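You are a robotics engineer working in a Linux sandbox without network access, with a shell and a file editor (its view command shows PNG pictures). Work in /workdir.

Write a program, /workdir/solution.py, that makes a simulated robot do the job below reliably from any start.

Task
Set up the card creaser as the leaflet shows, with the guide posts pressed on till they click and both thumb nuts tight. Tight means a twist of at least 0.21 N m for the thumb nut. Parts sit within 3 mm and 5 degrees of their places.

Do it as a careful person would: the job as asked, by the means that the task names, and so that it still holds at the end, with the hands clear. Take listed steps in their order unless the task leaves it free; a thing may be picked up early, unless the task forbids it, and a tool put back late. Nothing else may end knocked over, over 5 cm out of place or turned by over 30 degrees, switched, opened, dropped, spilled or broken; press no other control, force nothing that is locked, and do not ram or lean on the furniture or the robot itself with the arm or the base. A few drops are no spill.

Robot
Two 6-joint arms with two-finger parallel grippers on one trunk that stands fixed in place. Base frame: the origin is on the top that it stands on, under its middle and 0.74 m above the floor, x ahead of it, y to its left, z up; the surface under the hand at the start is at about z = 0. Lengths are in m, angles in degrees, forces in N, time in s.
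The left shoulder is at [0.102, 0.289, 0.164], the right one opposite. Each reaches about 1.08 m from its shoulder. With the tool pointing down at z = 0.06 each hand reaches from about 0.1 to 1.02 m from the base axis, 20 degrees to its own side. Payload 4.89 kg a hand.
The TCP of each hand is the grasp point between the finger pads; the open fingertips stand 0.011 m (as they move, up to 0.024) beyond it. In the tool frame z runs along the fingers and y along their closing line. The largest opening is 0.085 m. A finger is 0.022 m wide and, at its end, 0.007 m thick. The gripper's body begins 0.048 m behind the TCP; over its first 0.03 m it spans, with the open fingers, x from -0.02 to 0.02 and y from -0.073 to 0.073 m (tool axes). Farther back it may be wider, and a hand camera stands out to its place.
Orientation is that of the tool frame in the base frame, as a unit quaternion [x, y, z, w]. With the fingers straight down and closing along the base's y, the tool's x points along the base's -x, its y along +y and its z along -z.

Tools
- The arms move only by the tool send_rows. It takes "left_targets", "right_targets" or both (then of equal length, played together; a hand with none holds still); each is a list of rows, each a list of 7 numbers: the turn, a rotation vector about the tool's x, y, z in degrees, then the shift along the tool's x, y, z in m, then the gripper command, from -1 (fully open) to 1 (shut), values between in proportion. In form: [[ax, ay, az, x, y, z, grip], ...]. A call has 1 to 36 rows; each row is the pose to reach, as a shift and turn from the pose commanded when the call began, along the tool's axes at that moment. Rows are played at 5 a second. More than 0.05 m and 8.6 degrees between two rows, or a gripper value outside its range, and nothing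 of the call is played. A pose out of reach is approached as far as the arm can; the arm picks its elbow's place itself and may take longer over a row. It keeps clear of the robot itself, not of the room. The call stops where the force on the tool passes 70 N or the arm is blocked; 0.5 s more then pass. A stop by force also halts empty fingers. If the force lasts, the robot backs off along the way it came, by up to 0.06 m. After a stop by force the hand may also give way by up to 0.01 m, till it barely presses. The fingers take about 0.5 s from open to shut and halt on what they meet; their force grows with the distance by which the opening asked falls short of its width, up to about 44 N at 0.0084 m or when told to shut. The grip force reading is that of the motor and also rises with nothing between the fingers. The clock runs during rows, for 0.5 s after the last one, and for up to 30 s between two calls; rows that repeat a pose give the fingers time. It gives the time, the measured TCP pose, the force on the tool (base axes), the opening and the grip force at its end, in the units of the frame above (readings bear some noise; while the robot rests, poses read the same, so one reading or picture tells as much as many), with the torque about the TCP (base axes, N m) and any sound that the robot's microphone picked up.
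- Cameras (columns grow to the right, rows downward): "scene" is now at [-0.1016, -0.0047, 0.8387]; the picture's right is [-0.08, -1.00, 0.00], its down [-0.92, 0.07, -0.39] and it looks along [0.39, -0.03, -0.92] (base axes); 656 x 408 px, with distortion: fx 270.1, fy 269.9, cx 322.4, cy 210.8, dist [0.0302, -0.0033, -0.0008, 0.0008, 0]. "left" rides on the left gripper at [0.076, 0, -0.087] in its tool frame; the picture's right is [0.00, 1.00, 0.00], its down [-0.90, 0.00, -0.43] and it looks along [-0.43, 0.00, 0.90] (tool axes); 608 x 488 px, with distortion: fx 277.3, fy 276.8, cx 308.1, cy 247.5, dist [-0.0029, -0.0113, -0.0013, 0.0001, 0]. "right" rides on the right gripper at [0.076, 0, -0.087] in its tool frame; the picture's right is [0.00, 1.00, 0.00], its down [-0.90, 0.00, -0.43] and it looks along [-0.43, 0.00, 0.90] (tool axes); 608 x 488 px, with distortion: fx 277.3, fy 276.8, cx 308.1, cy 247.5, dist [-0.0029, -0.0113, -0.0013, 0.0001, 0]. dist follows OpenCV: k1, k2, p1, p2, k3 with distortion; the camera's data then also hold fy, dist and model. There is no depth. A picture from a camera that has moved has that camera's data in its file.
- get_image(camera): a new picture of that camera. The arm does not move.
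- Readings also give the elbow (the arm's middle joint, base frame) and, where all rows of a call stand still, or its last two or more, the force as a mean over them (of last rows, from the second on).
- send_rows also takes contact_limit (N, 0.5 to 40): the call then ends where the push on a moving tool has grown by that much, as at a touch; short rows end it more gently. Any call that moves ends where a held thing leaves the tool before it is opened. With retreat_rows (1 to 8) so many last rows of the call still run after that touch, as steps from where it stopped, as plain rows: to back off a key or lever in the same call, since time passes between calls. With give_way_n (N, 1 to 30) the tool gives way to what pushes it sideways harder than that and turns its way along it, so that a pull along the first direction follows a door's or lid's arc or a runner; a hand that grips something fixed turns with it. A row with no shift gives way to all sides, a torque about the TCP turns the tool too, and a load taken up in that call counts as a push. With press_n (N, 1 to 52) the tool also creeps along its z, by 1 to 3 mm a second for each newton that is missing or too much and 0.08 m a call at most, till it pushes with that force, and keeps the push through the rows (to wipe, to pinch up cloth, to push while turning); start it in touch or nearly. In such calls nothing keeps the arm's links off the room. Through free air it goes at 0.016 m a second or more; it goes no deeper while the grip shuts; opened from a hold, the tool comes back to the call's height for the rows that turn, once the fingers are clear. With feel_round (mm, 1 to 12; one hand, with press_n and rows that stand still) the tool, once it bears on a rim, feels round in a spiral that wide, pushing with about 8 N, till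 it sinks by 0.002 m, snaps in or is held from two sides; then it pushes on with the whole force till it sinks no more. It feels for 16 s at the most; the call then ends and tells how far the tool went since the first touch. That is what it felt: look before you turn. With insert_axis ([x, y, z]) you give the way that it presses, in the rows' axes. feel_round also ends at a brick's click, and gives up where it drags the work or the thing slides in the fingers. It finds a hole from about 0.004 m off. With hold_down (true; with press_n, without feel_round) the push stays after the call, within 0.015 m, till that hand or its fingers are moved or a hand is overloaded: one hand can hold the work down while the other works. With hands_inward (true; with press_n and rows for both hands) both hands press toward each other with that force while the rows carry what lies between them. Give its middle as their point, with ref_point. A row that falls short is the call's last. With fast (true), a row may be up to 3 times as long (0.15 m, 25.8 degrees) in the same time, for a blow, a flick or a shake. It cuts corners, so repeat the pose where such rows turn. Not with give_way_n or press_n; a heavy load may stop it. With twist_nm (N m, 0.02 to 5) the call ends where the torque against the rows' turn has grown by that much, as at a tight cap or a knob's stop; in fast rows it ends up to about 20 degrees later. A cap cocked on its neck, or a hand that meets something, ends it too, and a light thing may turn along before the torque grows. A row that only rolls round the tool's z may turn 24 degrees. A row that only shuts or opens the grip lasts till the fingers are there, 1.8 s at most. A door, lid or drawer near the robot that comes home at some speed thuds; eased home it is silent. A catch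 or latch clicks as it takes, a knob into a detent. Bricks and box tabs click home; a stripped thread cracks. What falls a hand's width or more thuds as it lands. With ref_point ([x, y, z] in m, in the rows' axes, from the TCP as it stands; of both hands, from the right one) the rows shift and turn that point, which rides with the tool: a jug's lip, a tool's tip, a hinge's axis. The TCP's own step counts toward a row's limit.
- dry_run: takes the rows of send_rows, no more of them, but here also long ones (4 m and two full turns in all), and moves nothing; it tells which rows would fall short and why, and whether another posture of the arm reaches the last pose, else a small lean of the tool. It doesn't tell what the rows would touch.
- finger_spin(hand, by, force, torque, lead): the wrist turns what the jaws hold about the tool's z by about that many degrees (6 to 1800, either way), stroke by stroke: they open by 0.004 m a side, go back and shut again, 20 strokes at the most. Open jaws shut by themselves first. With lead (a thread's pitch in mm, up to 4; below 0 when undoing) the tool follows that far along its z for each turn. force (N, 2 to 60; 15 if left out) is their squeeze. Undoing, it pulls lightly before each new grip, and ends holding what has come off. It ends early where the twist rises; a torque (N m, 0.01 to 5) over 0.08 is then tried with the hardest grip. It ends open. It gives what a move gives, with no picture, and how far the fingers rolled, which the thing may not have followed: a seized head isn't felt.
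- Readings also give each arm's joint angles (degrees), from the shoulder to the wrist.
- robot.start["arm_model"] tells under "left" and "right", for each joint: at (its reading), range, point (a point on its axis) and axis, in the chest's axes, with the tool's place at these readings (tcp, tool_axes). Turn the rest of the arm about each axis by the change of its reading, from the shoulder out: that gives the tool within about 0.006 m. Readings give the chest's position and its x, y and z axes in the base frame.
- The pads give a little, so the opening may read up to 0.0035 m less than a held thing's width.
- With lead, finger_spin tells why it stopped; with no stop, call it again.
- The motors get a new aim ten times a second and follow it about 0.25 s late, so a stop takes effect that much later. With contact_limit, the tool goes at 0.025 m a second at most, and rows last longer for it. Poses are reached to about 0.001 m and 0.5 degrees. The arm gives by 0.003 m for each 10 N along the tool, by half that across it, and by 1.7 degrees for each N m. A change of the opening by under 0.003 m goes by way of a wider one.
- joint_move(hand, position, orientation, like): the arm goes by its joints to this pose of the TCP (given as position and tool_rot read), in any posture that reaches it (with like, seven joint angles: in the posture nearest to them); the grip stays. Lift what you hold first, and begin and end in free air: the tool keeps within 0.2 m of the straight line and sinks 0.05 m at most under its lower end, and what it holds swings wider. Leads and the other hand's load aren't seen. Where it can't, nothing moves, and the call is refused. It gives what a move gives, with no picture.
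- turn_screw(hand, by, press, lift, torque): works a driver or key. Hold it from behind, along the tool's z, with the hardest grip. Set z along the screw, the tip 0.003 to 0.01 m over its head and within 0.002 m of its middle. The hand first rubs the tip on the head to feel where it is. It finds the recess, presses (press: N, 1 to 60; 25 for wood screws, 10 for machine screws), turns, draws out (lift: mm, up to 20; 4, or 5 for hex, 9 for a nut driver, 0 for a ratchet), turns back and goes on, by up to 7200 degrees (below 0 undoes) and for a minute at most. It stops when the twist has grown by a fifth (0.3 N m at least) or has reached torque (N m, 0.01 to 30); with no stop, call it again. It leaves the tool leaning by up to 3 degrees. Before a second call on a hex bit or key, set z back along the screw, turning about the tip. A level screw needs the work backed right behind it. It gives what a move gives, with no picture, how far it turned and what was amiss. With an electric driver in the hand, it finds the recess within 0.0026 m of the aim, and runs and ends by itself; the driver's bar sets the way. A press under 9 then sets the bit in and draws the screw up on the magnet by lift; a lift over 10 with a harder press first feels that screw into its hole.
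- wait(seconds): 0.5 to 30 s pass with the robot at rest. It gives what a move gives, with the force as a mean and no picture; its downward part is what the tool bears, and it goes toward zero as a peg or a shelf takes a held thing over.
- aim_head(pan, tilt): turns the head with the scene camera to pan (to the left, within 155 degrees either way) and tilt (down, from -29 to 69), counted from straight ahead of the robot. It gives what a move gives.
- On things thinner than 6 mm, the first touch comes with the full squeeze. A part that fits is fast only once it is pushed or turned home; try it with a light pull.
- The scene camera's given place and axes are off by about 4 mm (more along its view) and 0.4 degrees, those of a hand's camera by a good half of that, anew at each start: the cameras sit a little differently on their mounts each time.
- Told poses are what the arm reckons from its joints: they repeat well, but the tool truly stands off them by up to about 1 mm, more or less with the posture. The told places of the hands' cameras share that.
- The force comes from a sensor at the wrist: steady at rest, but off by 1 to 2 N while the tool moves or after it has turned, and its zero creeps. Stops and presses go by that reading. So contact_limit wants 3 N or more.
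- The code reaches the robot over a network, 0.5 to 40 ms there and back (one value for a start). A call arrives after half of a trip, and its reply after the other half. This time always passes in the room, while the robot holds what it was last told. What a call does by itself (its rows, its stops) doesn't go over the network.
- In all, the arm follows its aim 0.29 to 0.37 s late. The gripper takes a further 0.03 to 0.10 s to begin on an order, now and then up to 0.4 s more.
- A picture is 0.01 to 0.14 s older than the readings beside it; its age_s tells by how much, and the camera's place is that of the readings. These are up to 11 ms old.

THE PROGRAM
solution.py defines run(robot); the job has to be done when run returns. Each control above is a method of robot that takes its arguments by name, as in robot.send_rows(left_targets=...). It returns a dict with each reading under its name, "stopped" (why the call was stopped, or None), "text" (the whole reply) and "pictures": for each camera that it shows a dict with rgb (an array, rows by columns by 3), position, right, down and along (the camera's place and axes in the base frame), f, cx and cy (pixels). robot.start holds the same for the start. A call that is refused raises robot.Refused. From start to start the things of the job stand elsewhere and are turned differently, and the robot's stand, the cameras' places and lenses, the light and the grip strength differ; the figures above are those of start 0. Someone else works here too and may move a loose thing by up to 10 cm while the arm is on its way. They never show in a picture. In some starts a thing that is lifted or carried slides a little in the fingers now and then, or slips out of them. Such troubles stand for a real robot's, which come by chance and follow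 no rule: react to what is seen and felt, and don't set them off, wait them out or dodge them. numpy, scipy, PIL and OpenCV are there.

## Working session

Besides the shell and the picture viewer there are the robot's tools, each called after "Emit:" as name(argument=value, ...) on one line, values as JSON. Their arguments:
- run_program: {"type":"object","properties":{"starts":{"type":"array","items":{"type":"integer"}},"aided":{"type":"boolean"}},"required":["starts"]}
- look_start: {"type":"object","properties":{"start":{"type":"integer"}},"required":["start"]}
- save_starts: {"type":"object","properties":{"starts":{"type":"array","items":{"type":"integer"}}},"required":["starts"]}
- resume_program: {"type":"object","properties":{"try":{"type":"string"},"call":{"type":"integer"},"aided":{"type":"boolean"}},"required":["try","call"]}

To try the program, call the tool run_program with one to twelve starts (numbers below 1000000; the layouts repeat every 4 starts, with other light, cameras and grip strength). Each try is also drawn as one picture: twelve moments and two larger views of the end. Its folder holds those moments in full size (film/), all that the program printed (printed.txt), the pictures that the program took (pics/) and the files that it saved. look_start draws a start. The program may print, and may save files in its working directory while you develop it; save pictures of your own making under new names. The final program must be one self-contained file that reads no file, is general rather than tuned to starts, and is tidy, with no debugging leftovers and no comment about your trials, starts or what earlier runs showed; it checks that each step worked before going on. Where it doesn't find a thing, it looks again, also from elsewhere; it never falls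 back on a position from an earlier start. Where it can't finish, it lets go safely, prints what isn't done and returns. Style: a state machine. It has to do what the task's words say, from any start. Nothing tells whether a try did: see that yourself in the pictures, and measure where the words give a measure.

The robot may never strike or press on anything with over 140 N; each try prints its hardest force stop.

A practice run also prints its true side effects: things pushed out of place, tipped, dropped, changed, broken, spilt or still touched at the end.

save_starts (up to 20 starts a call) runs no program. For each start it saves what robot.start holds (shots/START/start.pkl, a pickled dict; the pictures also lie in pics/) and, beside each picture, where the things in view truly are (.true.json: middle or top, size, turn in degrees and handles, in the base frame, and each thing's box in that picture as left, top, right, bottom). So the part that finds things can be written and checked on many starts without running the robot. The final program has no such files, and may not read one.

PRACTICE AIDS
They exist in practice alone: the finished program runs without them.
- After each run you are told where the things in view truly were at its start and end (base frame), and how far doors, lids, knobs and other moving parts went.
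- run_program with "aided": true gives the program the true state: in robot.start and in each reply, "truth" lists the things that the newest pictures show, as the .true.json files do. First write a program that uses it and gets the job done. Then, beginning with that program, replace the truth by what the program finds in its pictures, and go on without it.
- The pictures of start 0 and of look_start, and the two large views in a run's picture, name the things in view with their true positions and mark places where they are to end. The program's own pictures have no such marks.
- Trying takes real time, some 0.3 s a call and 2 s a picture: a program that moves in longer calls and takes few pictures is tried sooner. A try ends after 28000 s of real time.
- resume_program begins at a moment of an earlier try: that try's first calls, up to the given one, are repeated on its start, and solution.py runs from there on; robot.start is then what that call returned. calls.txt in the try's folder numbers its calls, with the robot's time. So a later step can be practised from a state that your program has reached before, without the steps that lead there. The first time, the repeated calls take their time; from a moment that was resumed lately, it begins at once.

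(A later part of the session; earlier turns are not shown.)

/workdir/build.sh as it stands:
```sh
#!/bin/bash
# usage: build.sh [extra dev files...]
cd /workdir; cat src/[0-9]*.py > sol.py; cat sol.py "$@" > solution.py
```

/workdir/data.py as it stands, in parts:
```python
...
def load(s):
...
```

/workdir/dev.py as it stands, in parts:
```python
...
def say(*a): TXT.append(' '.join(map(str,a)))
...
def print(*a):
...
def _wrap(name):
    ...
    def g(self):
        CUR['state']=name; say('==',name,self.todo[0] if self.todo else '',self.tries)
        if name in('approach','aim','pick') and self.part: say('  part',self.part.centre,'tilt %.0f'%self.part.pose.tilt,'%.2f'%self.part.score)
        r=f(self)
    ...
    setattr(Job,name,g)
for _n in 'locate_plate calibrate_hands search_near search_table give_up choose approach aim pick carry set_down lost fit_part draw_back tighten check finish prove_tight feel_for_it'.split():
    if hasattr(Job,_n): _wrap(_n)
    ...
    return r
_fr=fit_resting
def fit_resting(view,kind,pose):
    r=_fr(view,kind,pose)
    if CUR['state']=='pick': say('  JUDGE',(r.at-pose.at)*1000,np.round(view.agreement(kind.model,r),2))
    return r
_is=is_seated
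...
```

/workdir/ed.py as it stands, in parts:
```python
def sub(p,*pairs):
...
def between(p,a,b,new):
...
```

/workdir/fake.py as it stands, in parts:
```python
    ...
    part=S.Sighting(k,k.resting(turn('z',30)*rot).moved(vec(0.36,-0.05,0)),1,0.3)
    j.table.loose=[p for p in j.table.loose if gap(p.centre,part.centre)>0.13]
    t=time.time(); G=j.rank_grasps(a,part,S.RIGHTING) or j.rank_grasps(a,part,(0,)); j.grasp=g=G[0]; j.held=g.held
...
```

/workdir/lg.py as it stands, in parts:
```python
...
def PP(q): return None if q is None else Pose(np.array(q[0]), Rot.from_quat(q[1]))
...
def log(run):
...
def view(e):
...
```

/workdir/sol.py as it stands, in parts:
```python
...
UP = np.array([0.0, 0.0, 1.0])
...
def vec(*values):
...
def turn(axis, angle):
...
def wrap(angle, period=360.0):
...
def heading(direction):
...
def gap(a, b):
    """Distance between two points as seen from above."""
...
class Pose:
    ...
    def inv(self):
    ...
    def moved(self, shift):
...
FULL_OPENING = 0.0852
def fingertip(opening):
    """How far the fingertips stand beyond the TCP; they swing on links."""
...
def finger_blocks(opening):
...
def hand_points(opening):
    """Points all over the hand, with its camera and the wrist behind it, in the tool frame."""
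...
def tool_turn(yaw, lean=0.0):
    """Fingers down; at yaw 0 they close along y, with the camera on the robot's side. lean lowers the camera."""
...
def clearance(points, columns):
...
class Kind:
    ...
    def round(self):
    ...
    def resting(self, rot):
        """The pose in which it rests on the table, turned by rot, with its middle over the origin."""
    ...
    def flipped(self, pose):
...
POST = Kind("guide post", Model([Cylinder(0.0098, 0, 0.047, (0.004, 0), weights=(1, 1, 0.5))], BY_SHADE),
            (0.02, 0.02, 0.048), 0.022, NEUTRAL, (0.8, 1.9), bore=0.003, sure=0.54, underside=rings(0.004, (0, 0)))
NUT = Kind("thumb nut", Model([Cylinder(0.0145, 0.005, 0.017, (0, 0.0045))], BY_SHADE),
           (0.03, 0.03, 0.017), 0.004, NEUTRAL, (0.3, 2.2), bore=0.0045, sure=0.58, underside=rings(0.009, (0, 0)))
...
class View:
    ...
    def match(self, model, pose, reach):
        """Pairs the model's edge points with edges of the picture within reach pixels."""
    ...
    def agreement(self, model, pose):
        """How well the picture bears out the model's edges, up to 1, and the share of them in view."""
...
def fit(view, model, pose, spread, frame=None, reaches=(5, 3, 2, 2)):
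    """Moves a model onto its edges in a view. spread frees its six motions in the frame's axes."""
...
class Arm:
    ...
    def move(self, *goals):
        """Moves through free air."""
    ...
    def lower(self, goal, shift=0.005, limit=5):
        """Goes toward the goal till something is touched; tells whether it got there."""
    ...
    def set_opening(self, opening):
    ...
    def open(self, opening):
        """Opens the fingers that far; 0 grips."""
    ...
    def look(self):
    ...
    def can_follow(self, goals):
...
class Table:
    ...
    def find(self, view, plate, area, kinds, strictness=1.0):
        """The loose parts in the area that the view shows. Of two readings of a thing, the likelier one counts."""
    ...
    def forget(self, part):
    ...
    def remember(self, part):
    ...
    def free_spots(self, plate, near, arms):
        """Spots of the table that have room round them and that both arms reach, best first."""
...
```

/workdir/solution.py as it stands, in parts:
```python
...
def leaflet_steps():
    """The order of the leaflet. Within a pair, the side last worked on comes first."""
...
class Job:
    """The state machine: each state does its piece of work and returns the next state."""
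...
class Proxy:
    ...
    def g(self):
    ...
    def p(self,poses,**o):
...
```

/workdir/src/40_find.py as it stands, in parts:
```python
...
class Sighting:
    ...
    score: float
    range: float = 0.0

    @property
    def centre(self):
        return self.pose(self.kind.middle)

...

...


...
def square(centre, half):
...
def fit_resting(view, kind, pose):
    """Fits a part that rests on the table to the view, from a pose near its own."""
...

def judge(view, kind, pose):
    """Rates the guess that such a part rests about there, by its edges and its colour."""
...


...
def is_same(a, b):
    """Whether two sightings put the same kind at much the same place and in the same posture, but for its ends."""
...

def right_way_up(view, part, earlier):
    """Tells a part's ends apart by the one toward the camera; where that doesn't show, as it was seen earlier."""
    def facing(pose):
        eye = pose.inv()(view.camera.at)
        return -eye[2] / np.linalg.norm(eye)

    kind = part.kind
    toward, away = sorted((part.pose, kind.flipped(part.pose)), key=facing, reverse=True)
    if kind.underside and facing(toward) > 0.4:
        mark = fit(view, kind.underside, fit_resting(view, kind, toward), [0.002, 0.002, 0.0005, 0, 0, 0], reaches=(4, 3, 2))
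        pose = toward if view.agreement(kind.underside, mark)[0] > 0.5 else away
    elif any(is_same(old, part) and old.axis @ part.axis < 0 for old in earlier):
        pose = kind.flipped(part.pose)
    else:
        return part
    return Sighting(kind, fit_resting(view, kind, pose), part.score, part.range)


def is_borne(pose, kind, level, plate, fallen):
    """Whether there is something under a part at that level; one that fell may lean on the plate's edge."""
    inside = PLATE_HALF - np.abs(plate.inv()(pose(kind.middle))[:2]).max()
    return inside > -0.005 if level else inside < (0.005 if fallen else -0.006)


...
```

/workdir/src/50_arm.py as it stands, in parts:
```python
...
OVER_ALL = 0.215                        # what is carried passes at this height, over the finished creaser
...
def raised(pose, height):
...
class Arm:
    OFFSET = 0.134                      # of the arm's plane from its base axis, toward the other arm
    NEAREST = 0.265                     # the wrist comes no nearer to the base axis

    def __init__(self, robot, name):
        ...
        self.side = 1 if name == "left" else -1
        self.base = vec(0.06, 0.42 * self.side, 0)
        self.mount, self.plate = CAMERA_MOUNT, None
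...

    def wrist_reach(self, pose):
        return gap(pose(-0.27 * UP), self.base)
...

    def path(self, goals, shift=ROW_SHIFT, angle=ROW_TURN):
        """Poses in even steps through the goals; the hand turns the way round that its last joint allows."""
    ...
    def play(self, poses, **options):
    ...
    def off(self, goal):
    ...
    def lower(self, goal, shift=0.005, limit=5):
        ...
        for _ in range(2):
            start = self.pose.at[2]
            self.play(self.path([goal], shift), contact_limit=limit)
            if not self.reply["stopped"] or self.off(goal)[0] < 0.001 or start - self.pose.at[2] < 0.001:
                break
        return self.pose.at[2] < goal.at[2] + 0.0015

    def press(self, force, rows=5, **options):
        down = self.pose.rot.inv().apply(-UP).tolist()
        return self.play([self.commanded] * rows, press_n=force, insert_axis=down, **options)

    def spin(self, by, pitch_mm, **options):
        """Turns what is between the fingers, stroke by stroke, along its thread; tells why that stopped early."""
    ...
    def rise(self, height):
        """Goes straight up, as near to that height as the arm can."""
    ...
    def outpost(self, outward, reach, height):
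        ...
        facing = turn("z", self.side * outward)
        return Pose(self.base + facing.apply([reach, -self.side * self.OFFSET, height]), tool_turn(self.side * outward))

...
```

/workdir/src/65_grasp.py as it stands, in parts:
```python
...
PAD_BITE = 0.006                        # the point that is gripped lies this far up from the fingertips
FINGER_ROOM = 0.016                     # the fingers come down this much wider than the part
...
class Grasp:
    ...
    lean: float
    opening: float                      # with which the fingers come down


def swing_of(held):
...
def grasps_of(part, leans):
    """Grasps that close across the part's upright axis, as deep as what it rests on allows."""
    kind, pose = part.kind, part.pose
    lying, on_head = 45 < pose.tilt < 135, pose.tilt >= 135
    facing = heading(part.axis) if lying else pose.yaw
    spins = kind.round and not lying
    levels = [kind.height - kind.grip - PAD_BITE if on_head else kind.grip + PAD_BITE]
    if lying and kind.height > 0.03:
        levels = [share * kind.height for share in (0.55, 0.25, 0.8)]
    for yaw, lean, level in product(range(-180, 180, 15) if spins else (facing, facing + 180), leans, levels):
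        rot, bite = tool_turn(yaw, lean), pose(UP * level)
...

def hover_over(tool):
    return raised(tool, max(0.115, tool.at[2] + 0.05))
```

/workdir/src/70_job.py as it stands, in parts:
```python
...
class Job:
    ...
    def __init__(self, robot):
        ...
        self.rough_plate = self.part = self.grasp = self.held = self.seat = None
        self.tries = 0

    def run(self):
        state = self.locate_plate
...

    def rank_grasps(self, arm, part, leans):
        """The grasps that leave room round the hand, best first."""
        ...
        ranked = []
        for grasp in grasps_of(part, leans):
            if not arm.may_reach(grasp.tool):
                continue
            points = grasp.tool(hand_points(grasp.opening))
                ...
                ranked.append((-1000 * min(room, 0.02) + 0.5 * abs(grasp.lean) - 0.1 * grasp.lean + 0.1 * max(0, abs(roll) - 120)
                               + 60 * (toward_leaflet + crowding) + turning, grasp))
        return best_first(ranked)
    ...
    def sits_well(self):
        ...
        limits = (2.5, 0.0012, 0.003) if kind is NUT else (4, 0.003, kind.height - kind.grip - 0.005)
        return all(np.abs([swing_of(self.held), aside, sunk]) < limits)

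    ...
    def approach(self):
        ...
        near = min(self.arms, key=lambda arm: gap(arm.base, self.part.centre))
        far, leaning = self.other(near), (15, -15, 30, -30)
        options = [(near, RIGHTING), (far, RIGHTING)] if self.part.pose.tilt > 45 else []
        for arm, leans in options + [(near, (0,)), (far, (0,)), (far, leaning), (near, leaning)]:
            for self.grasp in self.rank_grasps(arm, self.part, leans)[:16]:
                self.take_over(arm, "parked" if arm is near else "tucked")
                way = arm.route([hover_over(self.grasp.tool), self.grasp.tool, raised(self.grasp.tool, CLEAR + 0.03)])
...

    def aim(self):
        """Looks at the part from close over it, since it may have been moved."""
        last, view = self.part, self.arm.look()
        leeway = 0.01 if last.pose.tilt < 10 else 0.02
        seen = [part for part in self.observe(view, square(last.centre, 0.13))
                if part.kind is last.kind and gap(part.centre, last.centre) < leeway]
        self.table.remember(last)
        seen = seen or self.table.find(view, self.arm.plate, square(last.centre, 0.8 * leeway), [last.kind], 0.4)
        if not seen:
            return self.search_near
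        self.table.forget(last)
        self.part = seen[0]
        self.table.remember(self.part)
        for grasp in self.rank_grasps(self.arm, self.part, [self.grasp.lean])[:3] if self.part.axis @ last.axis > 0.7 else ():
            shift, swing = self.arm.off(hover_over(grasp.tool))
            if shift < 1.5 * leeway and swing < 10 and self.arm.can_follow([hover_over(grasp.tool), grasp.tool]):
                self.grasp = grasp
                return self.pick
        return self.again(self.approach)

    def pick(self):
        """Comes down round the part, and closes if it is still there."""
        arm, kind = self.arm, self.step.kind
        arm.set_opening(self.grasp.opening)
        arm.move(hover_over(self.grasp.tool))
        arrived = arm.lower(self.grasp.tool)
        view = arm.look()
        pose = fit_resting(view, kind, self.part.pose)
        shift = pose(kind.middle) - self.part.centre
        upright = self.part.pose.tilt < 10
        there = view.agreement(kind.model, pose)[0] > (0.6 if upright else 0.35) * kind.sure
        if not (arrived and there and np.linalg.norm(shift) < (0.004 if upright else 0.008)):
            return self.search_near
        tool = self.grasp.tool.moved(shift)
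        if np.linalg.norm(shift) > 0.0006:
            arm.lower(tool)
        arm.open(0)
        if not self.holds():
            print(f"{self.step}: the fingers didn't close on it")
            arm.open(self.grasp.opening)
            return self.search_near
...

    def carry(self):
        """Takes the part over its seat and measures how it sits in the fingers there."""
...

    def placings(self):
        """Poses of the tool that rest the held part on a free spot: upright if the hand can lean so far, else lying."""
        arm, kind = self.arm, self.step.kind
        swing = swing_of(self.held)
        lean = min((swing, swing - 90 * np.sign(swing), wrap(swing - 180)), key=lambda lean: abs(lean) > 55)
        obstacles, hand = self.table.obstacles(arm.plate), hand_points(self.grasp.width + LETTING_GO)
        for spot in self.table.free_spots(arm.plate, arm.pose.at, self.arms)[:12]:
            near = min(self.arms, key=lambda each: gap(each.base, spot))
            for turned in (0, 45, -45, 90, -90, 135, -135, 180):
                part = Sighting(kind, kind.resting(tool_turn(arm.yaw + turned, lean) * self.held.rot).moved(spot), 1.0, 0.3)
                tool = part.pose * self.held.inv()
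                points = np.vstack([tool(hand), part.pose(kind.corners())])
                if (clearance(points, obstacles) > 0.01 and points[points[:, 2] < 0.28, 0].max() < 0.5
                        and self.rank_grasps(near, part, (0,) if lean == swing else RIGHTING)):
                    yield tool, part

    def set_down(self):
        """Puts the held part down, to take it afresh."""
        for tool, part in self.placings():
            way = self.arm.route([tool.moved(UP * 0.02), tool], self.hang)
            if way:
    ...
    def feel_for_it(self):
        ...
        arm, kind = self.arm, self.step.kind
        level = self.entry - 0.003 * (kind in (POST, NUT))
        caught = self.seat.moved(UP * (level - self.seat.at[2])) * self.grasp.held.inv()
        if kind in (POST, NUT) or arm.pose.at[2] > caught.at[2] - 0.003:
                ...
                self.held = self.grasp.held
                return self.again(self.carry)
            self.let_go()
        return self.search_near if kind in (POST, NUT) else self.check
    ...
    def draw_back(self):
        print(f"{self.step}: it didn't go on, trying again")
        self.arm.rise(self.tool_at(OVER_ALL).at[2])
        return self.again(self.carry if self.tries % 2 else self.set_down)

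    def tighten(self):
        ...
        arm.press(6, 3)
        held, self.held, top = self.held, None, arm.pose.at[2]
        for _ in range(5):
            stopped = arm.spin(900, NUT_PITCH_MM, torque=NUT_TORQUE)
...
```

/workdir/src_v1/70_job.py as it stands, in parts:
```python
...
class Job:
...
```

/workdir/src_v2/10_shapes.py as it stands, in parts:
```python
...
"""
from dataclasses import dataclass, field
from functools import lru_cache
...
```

```bash
cd /workdir && rm -rf src_v3 && cp -r src src_v3 && cat > e1.py <<'E'
from ed import *
# ---- arm
between('src/50_arm.py','    def wrist_reach(self, pose):','    def path(self','''    def facing(self, pose):
        """The heading of the arm's plane."""
        out = pose(-self.WRIST * UP) - self.base
        return heading(out) + self.side * np.degrees(np.arcsin(min(1, self.OFFSET / np.hypot(*out[:2]))))

    def wrist(self, pose):
        """The wrist's three joints, from the hand's to the forearm's."""
        across = turn("z", self.facing(pose)).apply([0, 1, 0])
        last, back = pose(-self.WRIST * UP), np.cross(across, pose.rot.apply(UP))
        middle = last + 0.1 * back / np.linalg.norm(back)
        return last, middle, middle + self.side * self.OFFSET * across

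    def roll(self, pose):
        """The last joint's angle from the middle of its range, and the tool's yaw counted to match."""
        facing = self.facing(pose)
        roll = wrap(heading(pose.rot.apply([0, 1, 0])) - 90 - facing)
        return roll, facing + roll

    @property
    def yaw(self):
        return self.roll(self.pose)[1]

    def may_reach(self, pose):
        last, _, first = self.wrist(pose)
        return (gap(last, self.base) > self.NEAREST and np.linalg.norm(first - self.base) < self.LONGEST
                and abs(self.roll(pose)[0]) < 166)

    def keeps_off(self, pose, columns):
        """Whether the wrist's links, which come low as the hand leans, stay clear of the columns."""
        last, middle, first = self.wrist(pose)
        links = np.vstack([np.linspace(last, middle, 5), np.linspace(middle, first + 0.3 * (first - middle), 8)])
        return clearance(links, columns) > 0.06

''')
sub('src/50_arm.py',
('''    NEAREST = 0.265                     # the wrist comes no nearer to the base axis
''','''    WRIST = 0.242                       # from the TCP back to the wrist
    NEAREST = 0.265                     # the wrist comes no nearer to the base axis
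    LONGEST = 0.815                     # from the shoulder to the forearm's end
'''),
('self.base = vec(0.06, 0.42 * self.side, 0)','self.base = vec(0.06, 0.42 * self.side, 0.164)'),
('''        return Pose(self.base + facing.apply([reach, -self.side * self.OFFSET, height]), tool_turn(self.side * outward))''',
 '''        at = self.base + facing.apply([reach, -self.side * self.OFFSET, 0])
        return Pose(vec(*at[:2], height), tool_turn(self.side * outward))'''),
('''            start = self.pose.at[2]
            self.play(self.path([goal], shift), contact_limit=limit)
            if not self.reply["stopped"] or self.off(goal)[0] < 0.001 or start - self.pose.at[2] < 0.001:
                break
        return self.pose.at[2] < goal.at[2] + 0.0015
''','''            start = self.pose.at[2]
            stopped = self.play(self.path([goal], shift), contact_limit=limit)["stopped"] or ""
            if "force" not in stopped or self.off(goal)[0] < 0.001 or start - self.pose.at[2] < 0.001:
                break
        return self.pose.at[2] < goal.at[2] + 0.0015

    def pull(self, height):
        """Goes up with a light pull; tells whether it got there."""
        self.play(self.path([raised(self.commanded, height)], 0.002), contact_limit=12)
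        return self.pose.at[2] > height - 0.002
'''))
# ---- grasps
sub('src/65_grasp.py',
('''    opening: float                      # with which the fingers come down
''','''    opening: float                      # with which the fingers come down
    flaw: float = 0.0                   # above 0 for a makeshift, which only serves to move the part
'''),
('''def hover_over(tool):''','''def makeshifts_of(part, leans):
    """Grasps for a part that is hemmed in: by any two opposite sides, with the pads' edges, or high up."""
    corners, lying = part.pose(part.kind.corners()), 45 < part.pose.tilt < 135
    facing = heading(part.axis) if lying else part.pose.yaw
    yaws = range(-180, 180, 15) if part.kind.round and not lying else facing + vec(0, 90, 180, 270)
    for yaw, lean, aside, lift in product(yaws, leans, (0, -0.008, 0.008), (0, 0.004, 0.01)):
        rot = tool_turn(yaw, lean)
        width = round(np.ptp(corners @ rot.apply([0, 1, 0])), 3)
        tool = Pose(part.centre + UP * lift - rot.apply([aside, 0, fingertip(min(width, FULL_OPENING)) - 0.003]), rot)
        if width + FINGER_ROOM < FULL_OPENING and tool(np.vstack(finger_blocks(width)))[:, 2].min() > 0.0015:
            yield Grasp(tool, tool.inv() * part.pose, width, lean, width + FINGER_ROOM, 1 + 2000 * abs(aside) + 3000 * lift)


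def hover_over(tool):'''))
# ---- job
sub('src/70_job.py',
('''    def rank_grasps(self, arm, part, leans):''','''    def rank_grasps(self, arm, part, leans, makeshift=False):'''),
('''        for grasp in grasps_of(part, leans):
            if not arm.may_reach(grasp.tool):
''','''        for grasp in (makeshifts_of if makeshift else grasps_of)(part, leans):
            if not (arm.may_reach(grasp.tool) and arm.keeps_off(grasp.tool, obstacles)):
'''),
('''                               + 60 * (toward_leaflet + crowding) + turning, grasp))''','''                               + 60 * (toward_leaflet + crowding) + turning + grasp.flaw, grasp))'''),
('''        return all(np.abs([swing_of(self.held), aside, sunk]) < limits)''','''        return not self.grasp.flaw and all(np.abs([swing_of(self.held), aside, sunk]) < limits)'''),
('''        far, leaning = self.other(near), (15, -15, 30, -30)
        options = [(near, RIGHTING), (far, RIGHTING)] if self.part.pose.tilt > 45 else []
        for arm, leans in options + [(near, (0,)), (far, (0,)), (far, leaning), (near, leaning)]:
            for self.grasp in self.rank_grasps(arm, self.part, leans)[:16]:
''','''        far, leaning, any_lean = self.other(near), (15, -15, 30, -30), range(-45, 46, 15)
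        options = [(near, RIGHTING), (far, RIGHTING)] if self.part.pose.tilt > 45 else []
        options += [(near, (0,)), (far, (0,)), (far, leaning), (near, leaning), (near, any_lean), (far, any_lean)]
        for arm, leans in options:
            for self.grasp in self.rank_grasps(arm, self.part, leans, leans is any_lean)[:16]:
'''),
('''        for grasp in self.rank_grasps(self.arm, self.part, [self.grasp.lean])[:3] if self.part.axis @ last.axis > 0.7 else ():
''','''        grasps = self.rank_grasps(self.arm, self.part, [self.grasp.lean], self.grasp.flaw > 0)
        for grasp in grasps[:3] if self.part.axis @ last.axis > 0.7 else ():
'''),
('''        shift = pose(kind.middle) - self.part.centre
        upright = self.part.pose.tilt < 10
        there = view.agreement(kind.model, pose)[0] > (0.6 if upright else 0.35) * kind.sure
''','''        shift = pose(kind.middle) - self.part.centre
        upright = self.part.pose.tilt < 10 and not self.grasp.flaw
        there = self.grasp.flaw or view.agreement(kind.model, pose)[0] > (0.6 if upright else 0.35) * kind.sure
'''),
('''        if np.linalg.norm(shift) > 0.0006:''','''        if np.linalg.norm(shift) > 0.0006 and not self.grasp.flaw:'''),
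('''        level = self.entry - 0.003 * (kind in (POST, NUT))
''','''        level = self.entry - {POST: 0.003, NUT: 0.005}.get(kind, 0)
'''),
('''                return self.again(self.carry)
            self.let_go()''','''                return self.again(self.tighten if kind is NUT else self.carry)
            self.let_go()'''),
('''        print(f"{self.step}: it didn't go on, trying again")
        self.arm.rise(self.tool_at(OVER_ALL).at[2])
        return self.again(self.carry if self.tries % 2 else self.set_down)
''','''        """Lifts a part that didn't seem to go on, to try again; one that stands a light pull is on after all."""
        if self.arm.pull(self.arm.pose.at[2] + 0.012) or not self.holds():
            print(f"{self.step}: it didn't go on")
            self.arm.rise(self.tool_at(OVER_ALL).at[2])
            return self.again(self.carry if self.tries % 2 else self.set_down)
        if self.step.kind is NUT:
            return self.again(self.tighten)
        self.let_go()
        return self.check
'''),
('''        held, self.held, top = self.held, None, arm.pose.at[2]
''','''        top = max(arm.pose.at[2], self.tool_at(self.seat.at[2] + NUT_RUN).at[2])
        held, self.held = self.held, None
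'''))
between('src/70_job.py','    def placings(self):','    def set_down(self):','''    def placings(self):
        """Poses of the tool that rest the held part on a free spot: as upright as the hand can lean it, else as it lay."""
        arm, kind = self.arm, self.step.kind
        swing = swing_of(self.held)
        righted = min((swing, swing - 90 * np.sign(swing), wrap(swing - 180)), key=lambda lean: abs(lean) > 55)
        obstacles, hand = self.table.obstacles(arm.plate), hand_points(self.grasp.width + LETTING_GO)
        spots = self.table.free_spots(arm.plate, arm.pose.at, self.arms)[:30]
        leans = [self.grasp.lean] if self.grasp.flaw else [righted, self.grasp.lean]
        for lean, spot, turned in product(leans, spots, (0, 45, -45, 90, -90, 135, -135, 180)):
            rest = kind.resting(tool_turn(arm.yaw + turned, lean) * self.held.rot)
            part = Sighting(kind, rest.moved(spot), 1.0, 0.3, self.part.proof)
            tool = part.pose * self.held.inv()
            points = np.vstack([tool(hand), part.pose(kind.corners())])
            near = min(self.arms, key=lambda each: gap(each.base, spot))
            if (arm.may_reach(tool) and arm.keeps_off(tool, obstacles) and clearance(points, obstacles) > 0.01
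                    and points[points[:, 2] < 0.28, 0].max() < 0.5
                    and self.rank_grasps(near, part, (0,) if part.pose.tilt < 45 else RIGHTING)):
                yield tool, part

''')
# ---- ends
sub('src/40_find.py',('''    range: float = 0.0

    @property
    def centre''','''    range: float = 0.0
    proof: float = 0.0                  # how plainly it showed which of its ends is which

    @property
    def centre'''))
between('src/40_find.py','def right_way_up(view, part, earlier):','def is_borne(','''def right_way_up(view, part, earlier):
    """Tells a part's ends apart by the one toward the camera, unless they showed more plainly earlier."""
    def facing(pose):
        eye = pose.inv()(view.camera.at)
        return -eye[2] / np.linalg.norm(eye)

    kind = part.kind
    if not kind.underside:
        return part
    toward, away = sorted((part.pose, kind.flipped(part.pose)), key=facing, reverse=True)
    mark = fit(view, kind.underside, fit_resting(view, kind, toward), [0.002, 0.002, 0.0005, 0, 0, 0], reaches=(4, 3, 2))
    marked = facing(toward) > 0.25 and view.agreement(kind.underside, mark)[0] > 0.5
    pose, proof = toward if marked else away, facing(toward) + 0.2 * marked
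    for old in earlier:
        if is_same(old, part) and min(old.proof, 0.7) > proof:
            pose, proof = toward if old.axis @ toward.rot.apply(UP) > 0 else away, old.proof
    return Sighting(kind, fit_resting(view, kind, pose), part.score, part.range, proof)


''')
E
python3 e1.py && ./build.sh && (time python3 fake.py) 2>&1 | tail -34
```

```text
Traceback (most recent call last):
  File "/workdir/fake.py", line 18, in <module>
    tool,p=next(j.placings())
           ~~~~^^^^^^^^^^^^^^
  File "/workdir/solution.py", line 1406, in placings
    part = Sighting(kind, rest.moved(spot), 1.0, 0.3, self.part.proof)
                                                      ^^^^^^^^^^^^^^^
AttributeError: 'NoneType' object has no attribute 'proof'

real	0m0.850s
user	0m0.679s
sys	0m0.110s
```

```bash
cd /workdir && sed -i 's/kinds=list({s.kind for s in steps\[e\[.ndone.\]:\]})/kinds=list({s.kind for s in steps[e["ndone"]:]})/' det3.py && (time python3 det3.py odd 018_start0 018_start1 018_start2 018_start6 018_start7) > det_018.txt 2>&1; wc -l det_018.txt; cut -c1-150 det_018.txt | head -120
```

```text
63 det_018.txt
018_start0 12 search_near guide post err [2. 0. 0.] tilt 90 90 head -24 0.85 3.0s
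018_start0 13 aim guide post err [-3.  2.  0.] tilt 90 90 head -24 0.56 1.2s
018_start0 15 aim guide post err [ 1. -0.  0.] tilt 180 180 head -90 0.74 1.3s
018_start0 16 aim guide post err [ 1. -1.  0.] tilt 180 180 head -90 0.85 1.5s
018_start0 18 aim MISSED guide post [(array([-6., -0.,  0.]), 90, 0.41)]
018_start0 84 search_near thumb nut err [ 0.  5. -8.] tilt 180 139 head -90 0.69 1.5s
018_start0 91 FALSE thumb nut [0.1627 0.0361 0.029 ] 90 0.70
018_start0 98 FALSE thumb nut [ 0.2845 -0.0265  0.029 ] 90 0.65
018_start0 98 FALSE thumb nut [ 0.2122 -0.0309  0.029 ] 90 0.63
018_start0 100 search_near thumb nut err [-2.  1. -7.] tilt 0 139 head 90 0.58 1.4s
018_start0 105 FALSE thumb nut [0.3296 0.0135 0.029 ] 90 0.60
018_start0 106 aim MISSED thumb nut [(array([-2., -2., -7.]), 0, 0.45)]
018_start0 107 search_near thumb nut err [-1.  5. -7.] tilt 180 139 head -90 0.62 1.4s
018_start0 107 FALSE thumb nut [0.3237 0.0537 0.029 ] 90 0.60
018_start0 108 aim MISSED thumb nut [(array([ 1., -0., -7.]), 0, 0.52)]
018_start0 111 FALSE thumb nut [0.1639 0.0373 0.029 ] 90 0.69
018_start2 13 search_near MISSED guide post [(array([2., 1., 0.]), 90, 0.5)]
018_start2 14 search_near guide post err [ 1. -0.  0.] tilt 90 90 head -91 0.70 2.9s
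018_start2 19 search_table guide post err [ 3.  1. -0.] tilt 90 90 head 82 0.65 3.0s
018_start2 20 search_table guide post err [3. 1. 0.] tilt 90 90 head 82 0.65 3.0s
018_start2 21 search_table guide post err [3. 1. 0.] tilt 90 90 head 81 0.64 3.0s
018_start2 22 search_table guide post err [3. 1. 0.] tilt 90 90 head 81 0.65 3.0s
018_start2 23 search_table guide post err [3. 1. 0.] tilt 90 90 head 82 0.60 3.0s
018_start2 24 aim MISSED guide post [(array([-3., -9.,  0.]), 90, 0.28)]
018_start2 25 search_table guide post err [3. 1. 0.] tilt 90 90 head 81 0.65 2.9s
018_start2 26 search_table guide post err [3. 1. 0.] tilt 90 90 head 81 0.63 3.0s
018_start2 27 search_table guide post err [3. 1. 0.] tilt 90 90 head 81 0.62 3.0s
018_start2 28 aim MISSED guide post [(array([7., 0., 0.]), 90, 0.29)]
018_start6 21 search_near guide post err [ 1. -2. 14.] tilt 0 90 head 0 0.66 2.9s
018_start6 21 FALSE guide post [0.5307 0.0285 0.01  ] 90 0.56
018_start6 22 aim guide post err [ 0. -0.  0.] tilt 90 90 head -100 0.90 1.2s
018_start6 23 aim guide post err [-0. -2. 14.] tilt 0 90 head 0 0.64 1.2s
018_start6 24 FALSE guide post [0.2877 0.2128 0.024 ] 0 0.63
018_start6 24 aim MISSED guide post [(array([ 1.,  7., 14.]), 0, 0.61)]
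018_start6 25 aim guide post err [ 0.  0. -0.] tilt 90 90 head 79 0.91 1.3s
018_start6 26 aim guide post err [-1. -6.  0.] tilt 90 90 head 80 0.57 1.3s
018_start6 27 aim guide post err [-0. -2.  0.] tilt 90 90 head 81 0.66 1.2s
018_start6 29 aim guide post err [-1. -1.  0.] tilt 90 90 head -100 0.87 1.1s
018_start6 31 aim guide post err [-0.  0.  0.] tilt 180 180 head -90 0.87 1.1s
018_start6 32 aim guide post err [-1. -0.  0.] tilt 180 180 head -90 0.80 1.2s
018_start7 17 search_near guide post err [-1.  1.  0.] tilt 90 90 head -177 0.72 2.8s
018_start7 18 aim guide post err [3. 1. 0.] tilt 90 90 head -178 0.63 1.3s
018_start7 20 aim MISSED guide post [(array([1., 2., 0.]), 90, 0.5)]
018_start7 22 search_near guide post err [-1. -1.  0.] tilt 90 90 head -137 0.83 2.8s
018_start7 23 aim MISSED guide post [(array([-8., -9.,  0.]), 90, 0.33)]
018_start7 25 search_near guide post err [-1. -0.  0.] tilt 90 90 head -137 0.75 2.6s
018_start7 26 aim guide post err [0. 0. 0.] tilt 90 90 head 47 0.74 1.1s
018_start7 28 aim MISSED guide post [(array([-0., -4.,  0.]), 90, 0.39)]
018_start7 30 aim guide post err [-0. -0.  0.] tilt 180 180 head -90 0.69 1.2s
018_start7 31 aim guide post err [ 0. -0.  0.] tilt 180 180 head -90 0.90 1.1s
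018_start7 33 aim MISSED guide post [(array([0., 6., 0.]), 90, 0.47)]
018_start7 87 search_near blue spacer err [-1. -0.  0.] tilt 90 90 head 4 0.84 1.6s
018_start7 88 aim MISSED blue spacer [(array([ 4., -0.,  0.]), 90, 0.37)]
018_start7 90 aim MISSED blue spacer [(array([-1.,  7.,  0.]), 90, 0.55)]
018_start7 92 search_near blue spacer err [-0.  0.  0.] tilt 90 90 head 94 0.92 1.6s
018_start7 93 aim MISSED blue spacer [(array([-1.,  7.,  0.]), 90, 0.49)]
018_start7 95 search_near blue spacer err [-0. -0.  0.] tilt 90 90 head 86 0.76 1.6s
018_start7 100 aim MISSED blue spacer [(array([0., 7., 0.]), 90, 0.46)]
Counter({'ok': 171, 'false': 8})

real	1m54.702s
user	2m18.632s
sys	0m1.053s
```

```bash
cd /workdir && cat > e2.py <<'E'
from ed import *
sub('src/10_shapes.py',('from dataclasses import dataclass, field','from dataclasses import dataclass, field, replace'))
sub('src/40_find.py',
('''    @property
    def sure(self):''','''    @property
    def lying(self):
        return 45 < self.pose.tilt < 135

    @property
    def facing(self):
        """The heading of its upright axis if it lies, else that of its length."""
        return heading(self.axis) if self.lying else self.pose.yaw

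    @property
    def sure(self):'''),
('''def judge(view, kind, pose):''','''def fit_again(view, part):
    """Fits a known part to the view of a hand over it. That shows a lying one end on, so it stays put lengthwise."""
    pose = (fit(view, part.kind.model, part.pose, [0, 0.003, 0, 0, 0, 0.1], turn("z", part.facing), (3, 2, 2))
            if part.lying else fit_resting(view, part.kind, part.pose))
    return replace(part, pose=pose), view.agreement(part.kind.model, pose)[0] / part.sure


def judge(view, kind, pose):'''),
('return inside > -0.005 if level','return inside > 0.005 if level'),
('''    return Sighting(kind, fit_resting(view, kind, pose), part.score, part.range, proof)''','''    return replace(part, pose=fit_resting(view, kind, pose), proof=proof)'''))
sub('src/65_grasp.py',
('''    kind, pose = part.kind, part.pose
    lying, on_head = 45 < pose.tilt < 135, pose.tilt >= 135
    facing = heading(part.axis) if lying else pose.yaw
    spins = kind.round and not lying
    levels = [kind.height - kind.grip - PAD_BITE if on_head else kind.grip + PAD_BITE]
''','''    kind, pose, lying, facing = part.kind, part.pose, part.lying, part.facing
    spins = kind.round and not lying
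    levels = [kind.height - kind.grip - PAD_BITE if pose.tilt > 90 else kind.grip + PAD_BITE]
'''),
('''    if lying and kind.height > 0.03:
        levels = [share * kind.height for share in (0.55, 0.25, 0.8)]
''','''    if lying:
        levels = [share * kind.height for share in ((0.55, 0.25, 0.8) if kind.height > 0.03 else (0.55,))]
'''),
('''    corners, lying = part.pose(part.kind.corners()), 45 < part.pose.tilt < 135
    facing = heading(part.axis) if lying else part.pose.yaw
    yaws = range(-180, 180, 15) if part.kind.round and not lying else facing + vec(0, 90, 180, 270)
''','''    corners = part.pose(part.kind.corners())
    yaws = range(-180, 180, 15) if part.kind.round and not part.lying else part.facing + vec(0, 90, 180, 270)
'''))
between('src/70_job.py','    def aim(self):','    def carry(self):','''    def aim(self):
        """Looks at the part from close over it, since it may have been moved."""
        last, view = self.part, self.arm.look()
        leeway = 0.01 if last.pose.tilt < 10 else 0.02
        seen = [part for part in self.observe(view, square(last.centre, 0.13))
                if part.kind is last.kind and gap(part.centre, last.centre) < leeway]
        self.table.remember(last)
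        if last.lying and all(part.score < last.score - 0.1 for part in seen):
            again, agreement = fit_again(view, last)
            seen = [again] if agreement > 0.5 else seen
        seen = seen or self.table.find(view, self.arm.plate, square(last.centre, 0.8 * leeway), [last.kind], 0.4)
        if not seen:
            return self.missed
        self.table.forget(last)
        self.part = seen[0]
        self.table.remember(self.part)
        grasps = self.rank_grasps(self.arm, self.part, [self.grasp.lean], self.grasp.flaw > 0)
        for grasp in grasps[:3] if self.grasp.flaw or self.part.axis @ last.axis > 0.7 else ():
            shift, swing = self.arm.off(hover_over(grasp.tool))
            if shift < 1.5 * leeway and swing < 10 and self.arm.can_follow([hover_over(grasp.tool), grasp.tool]):
                self.grasp = grasp
                return self.pick
        return self.again(self.approach)

    def pick(self):
        """Comes down round the part, and closes if it is still there."""
        arm, tool = self.arm, self.grasp.tool
        arm.set_opening(self.grasp.opening)
        arm.move(hover_over(tool))
        if not arm.lower(tool):
            return self.missed
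        if not self.grasp.flaw:
            again, agreement = fit_again(arm.look(), self.part)
            shift = np.linalg.norm(again.centre - self.part.centre)
            if agreement < (0.6 if self.part.pose.tilt < 10 else 0.35) or shift > 0.004:
                return self.missed
            tool = tool.moved(again.centre - self.part.centre)
            if shift > 0.0006:
                arm.lower(tool)
        arm.open(0)
        if not self.holds():
            print(f"{self.step}: the fingers didn't close on it")
            arm.open(self.grasp.opening)
            return self.missed
        offset = arm.pose.inv()((tool * self.grasp.held).at) - self.grasp.held.at
        self.held = self.grasp.held.moved(offset * [1, 0, 1])
        self.table.forget(self.part)
        self.misses = 0
        return self.carry

    def missed(self):
        """The part isn't as it was thought to be: it was moved or has tipped over, or it leans on something."""
        self.misses += 1
        if self.misses > 1:
            self.table.fallen.add(self.step.kind)
        return self.search_near

''')
sub('src/70_job.py',
('        self.tries = 0\n\n    def run','        self.tries = self.misses = 0\n\n    def run'),
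('''        options += [(near, (0,)), (far, (0,)), (far, leaning), (near, leaning), (near, any_lean), (far, any_lean)]
        for arm, leans in options:
''','''        options += [(near, (0,)), (far, (0,)), (far, leaning), (near, leaning)]
        makeshifts = [(near, any_lean), (far, any_lean)]
        for arm, leans in makeshifts + options if self.misses > 2 else options + makeshifts:
'''))
sub('dev.py',("finish prove_tight feel_for_it'","finish prove_tight feel_for_it missed'"),
("""_fr=fit_resting
def fit_resting(view,kind,pose):
    r=_fr(view,kind,pose)
    if CUR['state']=='pick': say('  JUDGE',(r.at-pose.at)*1000,np.round(view.agreement(kind.model,r),2))
    return r""","""_fr=fit_again
def fit_again(view,part):
    r=_fr(view,part)
    say('  JUDGE',(r[0].centre-part.centre)*1000,np.round(r[1],2))
    return r"""),
("'%.2f'%self.part.score)","'%.2f'%self.part.score,'head %.0f proof %.2f'%(self.part.facing,self.part.proof))\n        if name=='pick': say('  grasp lean',self.grasp.lean,'flaw',self.grasp.flaw)"))
sub('fake.py',("    j.table.loose=[p for","    j.part=part\n    j.table.loose=[p for"))
E
python3 e2.py && ./build.sh && (time python3 fake.py) 2>&1 | tail -34
```

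```text
guide post 90 3 lean 0 swing 90 w 0.020 low 0.0040 -> [ 0.42 -0.11  0.01] tilt 90 low 0.0040 0.1
blue spacer 90 3 lean 0 swing 90 w 0.028 low 0.0080 -> [ 0.42  -0.11   0.014] tilt 90 low 0.0080 0.1
card guide 90 3 lean 0 swing 90 w 0.024 low 0.0220 -> [ 0.42  -0.11   0.028] tilt 90 low 0.0220 0.1
thumb nut 90 1 lean 0 swing 90 w 0.030 low 0.0090 -> [ 0.42  -0.11   0.015] tilt 90 low 0.0090 0.1
guide post 90 6 lean 45 swing -45 w 0.020 low 0.0015 -> [ 0.42  -0.11   0.024] tilt 0 low 0.0123 0.1
blue spacer 90 6 lean 45 swing -45 w 0.028 low 0.0048 -> [ 0.42  -0.11   0.034] tilt 0 low 0.0226 0.1
card guide 90 6 lean 45 swing -45 w 0.056 low 0.0015 -> [ 0.42   -0.11    0.0225] tilt 0 low 0.0015 0.1
thumb nut 90 2 lean 45 swing -45 w 0.030 low 0.0016 -> [ 0.42   -0.11    0.0085] tilt 0 low 0.0015 0.1
guide post 180 23 lean 45 swing -135 w 0.020 low 0.0138 -> [ 0.42 -0.11  0.01] tilt 90 low 0.0015 0.1
blue spacer 180 23 lean 45 swing -135 w 0.028 low 0.0392 -> [ 0.42  -0.11   0.014] tilt 90 low 0.0048 0.1
card guide 180 1 lean 45 swing -135 w 0.024 low 0.0102 -> [ 0.42  -0.11   0.028] tilt 90 low 0.0188 0.1
thumb nut 180 19 lean 45 swing -135 w 0.030 low 0.0015 -> [ 0.42  -0.11   0.015] tilt 90 low 0.0016 0.1
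guide post on the black side right [ 0.343  -0.232   0.0454] [79.5, -100.5, 78.0] 79 0.014 True
guide post on the amber side right [0.199  0.246  0.0454] [-79.5, 100.5, -78.0] -80 0.014 True
card guide left [0.44   0.124  0.0423] [-90.1, 89.9] -90 0.014 True
red spacer on the amber side left [0.313  0.21   0.0471] [-90.1, 89.9] -90 0.0969 True
red spacer on the black side right [ 0.084  -0.046   0.0471] [90.0, -90.0] 90 0.0969 True
grooved wheel on the black side right [ 0.216  -0.203   0.0226] [90.0, -90.0] 90 0.1214 True
ridged wheel on the amber side right [0.276  0.272  0.0226] [-90.0, 90.0] -90 0.1214 True
blue spacer on the amber side left [0.338  0.328  0.0711] [-90.1, 89.9] -90 0.0729 True
blue spacer on the black side right [ 0.301  -0.308   0.0711] [90.0, -90.0] 90 0.0729 True
grooved wheel on the black side right [ 0.068  -0.119   0.0226] [90.0, -90.0] 90 0.133 True
ridged wheel on the amber side right [0.114  0.239  0.0226] [-90.0, 90.0] -90 0.133 True

real	0m2.093s
user	0m2.200s
sys	0m0.067s
```

```bash
cd /workdir && cat > fake2.py <<'E'
from lg import *
import solution as S, pickle, time
class R: start=pickle.load(open('shots/4/start.pkl','rb')); Refused=ValueError
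L=log('018_start2'); j=S.Job(R())
for e in L[:12]:
    a=j.arms[e['cam']=='left']
    if e['plate']: a.plate=S.Pose(PP(e['plate']).at,PP(e['plate']).rot)
steps=S.leaflet_steps()
def case(n,rot,at):
    j.table.done=steps[:n]; j.todo=steps[n:]; k=j.step.kind
    j.part=part=S.Sighting(k,k.resting(rot).moved(vec(*at)),0.7,0.3)
    near=min(j.arms,key=lambda a:gap(a.base,part.centre))
    for a in (near,j.other(near)):
        j.arm=a; t=time.time()
        for leans,m in ((S.RIGHTING,0),((0,),0),((15,-15,30,-30),0),(range(-45,46,15),1)):
            G=j.rank_grasps(a,part,leans,m)
            if G: break
        if not G: print(k.name,at,a.name,'none',round(time.time()-t,1)); continue
        j.grasp=g=G[0]; j.held=g.held; p=next(j.placings(),None)
        print(k.name,at,a.name,len(G),'lean',g.lean,'flaw',g.flaw,'yaw %.0f'%a.roll(g.tool)[1],'w %.3f/%.3f'%(g.width,g.opening),g.tool.at,'->',p and (p[1].centre,round(p[1].pose.tilt)),round(time.time()-t,1))
case(14,turn('z',0),(0.2743,0.1334,0))
case(14,turn('x',180),(0.2743,0.1384,0))
case(0,turn('z',85)*turn('y',90),(0.264,0.08,0.014))
case(0,turn('z',0)*turn('y',90),(0.278,0.07,0.014))
case(0,turn('z',85)*turn('y',90),(0.225,0.06,0.014))
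case(3,turn('z',85)*turn('y',90),(0.27,0.10,0.014))
case(5,turn('z',0),(0.27,0.105,0.014))
case(7,turn('z',5)*turn('y',90),(0.25,0.145,0.0))
case(11,turn('z',0),(0.245,0.112,0.014))
case(13,turn('z',0),(0.245,0.145,0.0))
case(14,turn('z',0),(0.21,0.105,0.014))
case(14,turn('z',0),(0.275,0.05,0.014))
E
python3 fake2.py
```

```text
thumb nut (0.2743, 0.1334, 0) left 25 lean 15 flaw 31.0 yaw -90 w 0.030/0.038 [0.2743 0.1386 0.0378] -> (array([0.42  , 0.28  , 0.0085]), 0) 2.9
thumb nut (0.2743, 0.1334, 0) right 41 lean 15 flaw 31.0 yaw -75 w 0.030/0.038 [0.273  0.1384 0.0378] -> (array([ 0.42  , -0.11  ,  0.0085]), 0) 3.0
thumb nut (0.2743, 0.1384, 0) left 42 lean 15 flaw 29.0 yaw -90 w 0.030/0.046 [0.2743 0.1513 0.0297] -> (array([0.42  , 0.28  , 0.0085]), 180) 3.1
thumb nut (0.2743, 0.1384, 0) right 75 lean 30 flaw 13.0 yaw -90 w 0.030/0.038 [0.2743 0.1484 0.0298] -> (array([ 0.42  , -0.11  ,  0.0085]), 180) 3.2
guide post (0.264, 0.08, 0.014) left 23 lean 30 flaw 1 yaw -185 w 0.048/0.064 [0.2729 0.0792 0.0395] -> (array([0.42, 0.28, 0.01]), 90) 0.4
guide post (0.264, 0.08, 0.014) right 1 lean 30 flaw 0.0 yaw -95 w 0.020/0.028 [0.2661 0.1043 0.0413] -> (array([ 0.42, -0.11,  0.01]), 90) 0.1
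guide post (0.278, 0.07, 0.014) left 6 lean 45 flaw 0.0 yaw -180 w 0.020/0.028 [0.2799 0.07   0.0398] -> (array([0.42 , 0.28 , 0.024]), 0) 0.1
guide post (0.278, 0.07, 0.014) right 6 lean 45 flaw 0.0 yaw 180 w 0.020/0.028 [0.2799 0.07   0.0398] -> (array([ 0.42 , -0.11 ,  0.024]), 0) 0.1
guide post (0.225, 0.06, 0.014) left 13 lean 30 flaw 1 yaw -5 w 0.048/0.064 [0.2161 0.0608 0.0395] -> (array([0.42, 0.28, 0.01]), 90) 0.4
guide post (0.225, 0.06, 0.014) right 13 lean 30 flaw 1 yaw -5 w 0.048/0.064 [0.2161 0.0608 0.0395] -> (array([ 0.42, -0.11,  0.01]), 90) 0.4
red spacer (0.27, 0.1, 0.014) left 2 lean 45 flaw 0.0 yaw -95 w 0.028/0.036 [0.2706 0.1071 0.0396] -> (array([0.42  , 0.28  , 0.0185]), 0) 0.1
red spacer (0.27, 0.1, 0.014) right 6 lean 45 flaw 0.0 yaw -95 w 0.028/0.044 [0.271  0.111  0.0429] -> (array([ 0.42  , -0.11  ,  0.0185]), 0) 0.1
grooved wheel (0.27, 0.105, 0.014) left 4 lean 15 flaw 0.0 yaw -120 w 0.050/0.066 [0.2722 0.1088 0.0382] -> (array([0.42 , 0.28 , 0.007]), 0) 0.3
grooved wheel (0.27, 0.105, 0.014) right 1 lean 30 flaw 0.0 yaw -105 w 0.050/0.066 [0.2725 0.1144 0.0388] -> (array([ 0.42 , -0.11 ,  0.007]), 0) 0.3
blue spacer (0.25, 0.145, 0.0) left 26 lean 15 flaw 1 yaw -85 w 0.068/0.084 [0.2497 0.1485 0.0273] -> (array([0.42 , 0.28 , 0.014]), 90) 0.6
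blue spacer (0.25, 0.145, 0.0) right 60 lean 15 flaw 1 yaw -85 w 0.068/0.084 [0.2497 0.1485 0.0273] -> (array([ 0.42 , -0.11 ,  0.014]), 90) 0.6
yellow spacer (0.245, 0.112, 0.014) left 1 lean 30 flaw 0.0 yaw -105 w 0.028/0.036 [0.2478 0.1226 0.041 ] -> (array([0.42 , 0.28 , 0.009]), 0) 0.3
yellow spacer (0.245, 0.112, 0.014) right 3 lean 30 flaw 0.0 yaw -75 w 0.028/0.036 [0.2422 0.1226 0.041 ] -> (array([ 0.42 , -0.11 ,  0.009]), 0) 0.4
bridge bar (0.245, 0.145, 0.0) left none 0.3
bridge bar (0.245, 0.145, 0.0) right none 0.2
thumb nut (0.21, 0.105, 0.014) left none 3.3
thumb nut (0.21, 0.105, 0.014) right 1 lean 30 flaw 0.0 yaw -60 w 0.030/0.038 [0.2051 0.1134 0.0409] -> (array([ 0.42  , -0.11  ,  0.0085]), 0) 0.4
thumb nut (0.275, 0.05, 0.014) left none 3.5
thumb nut (0.275, 0.05, 0.014) right none 3.6
```

```bash
cd /workdir && sed -i 's/^SEED,NDROP=.*/SEED,NDROP=2,4/' hook_drop.py && ./build.sh dev.py hook_drop.py && python3 -c "import solution"
```

```text
(no output)
```

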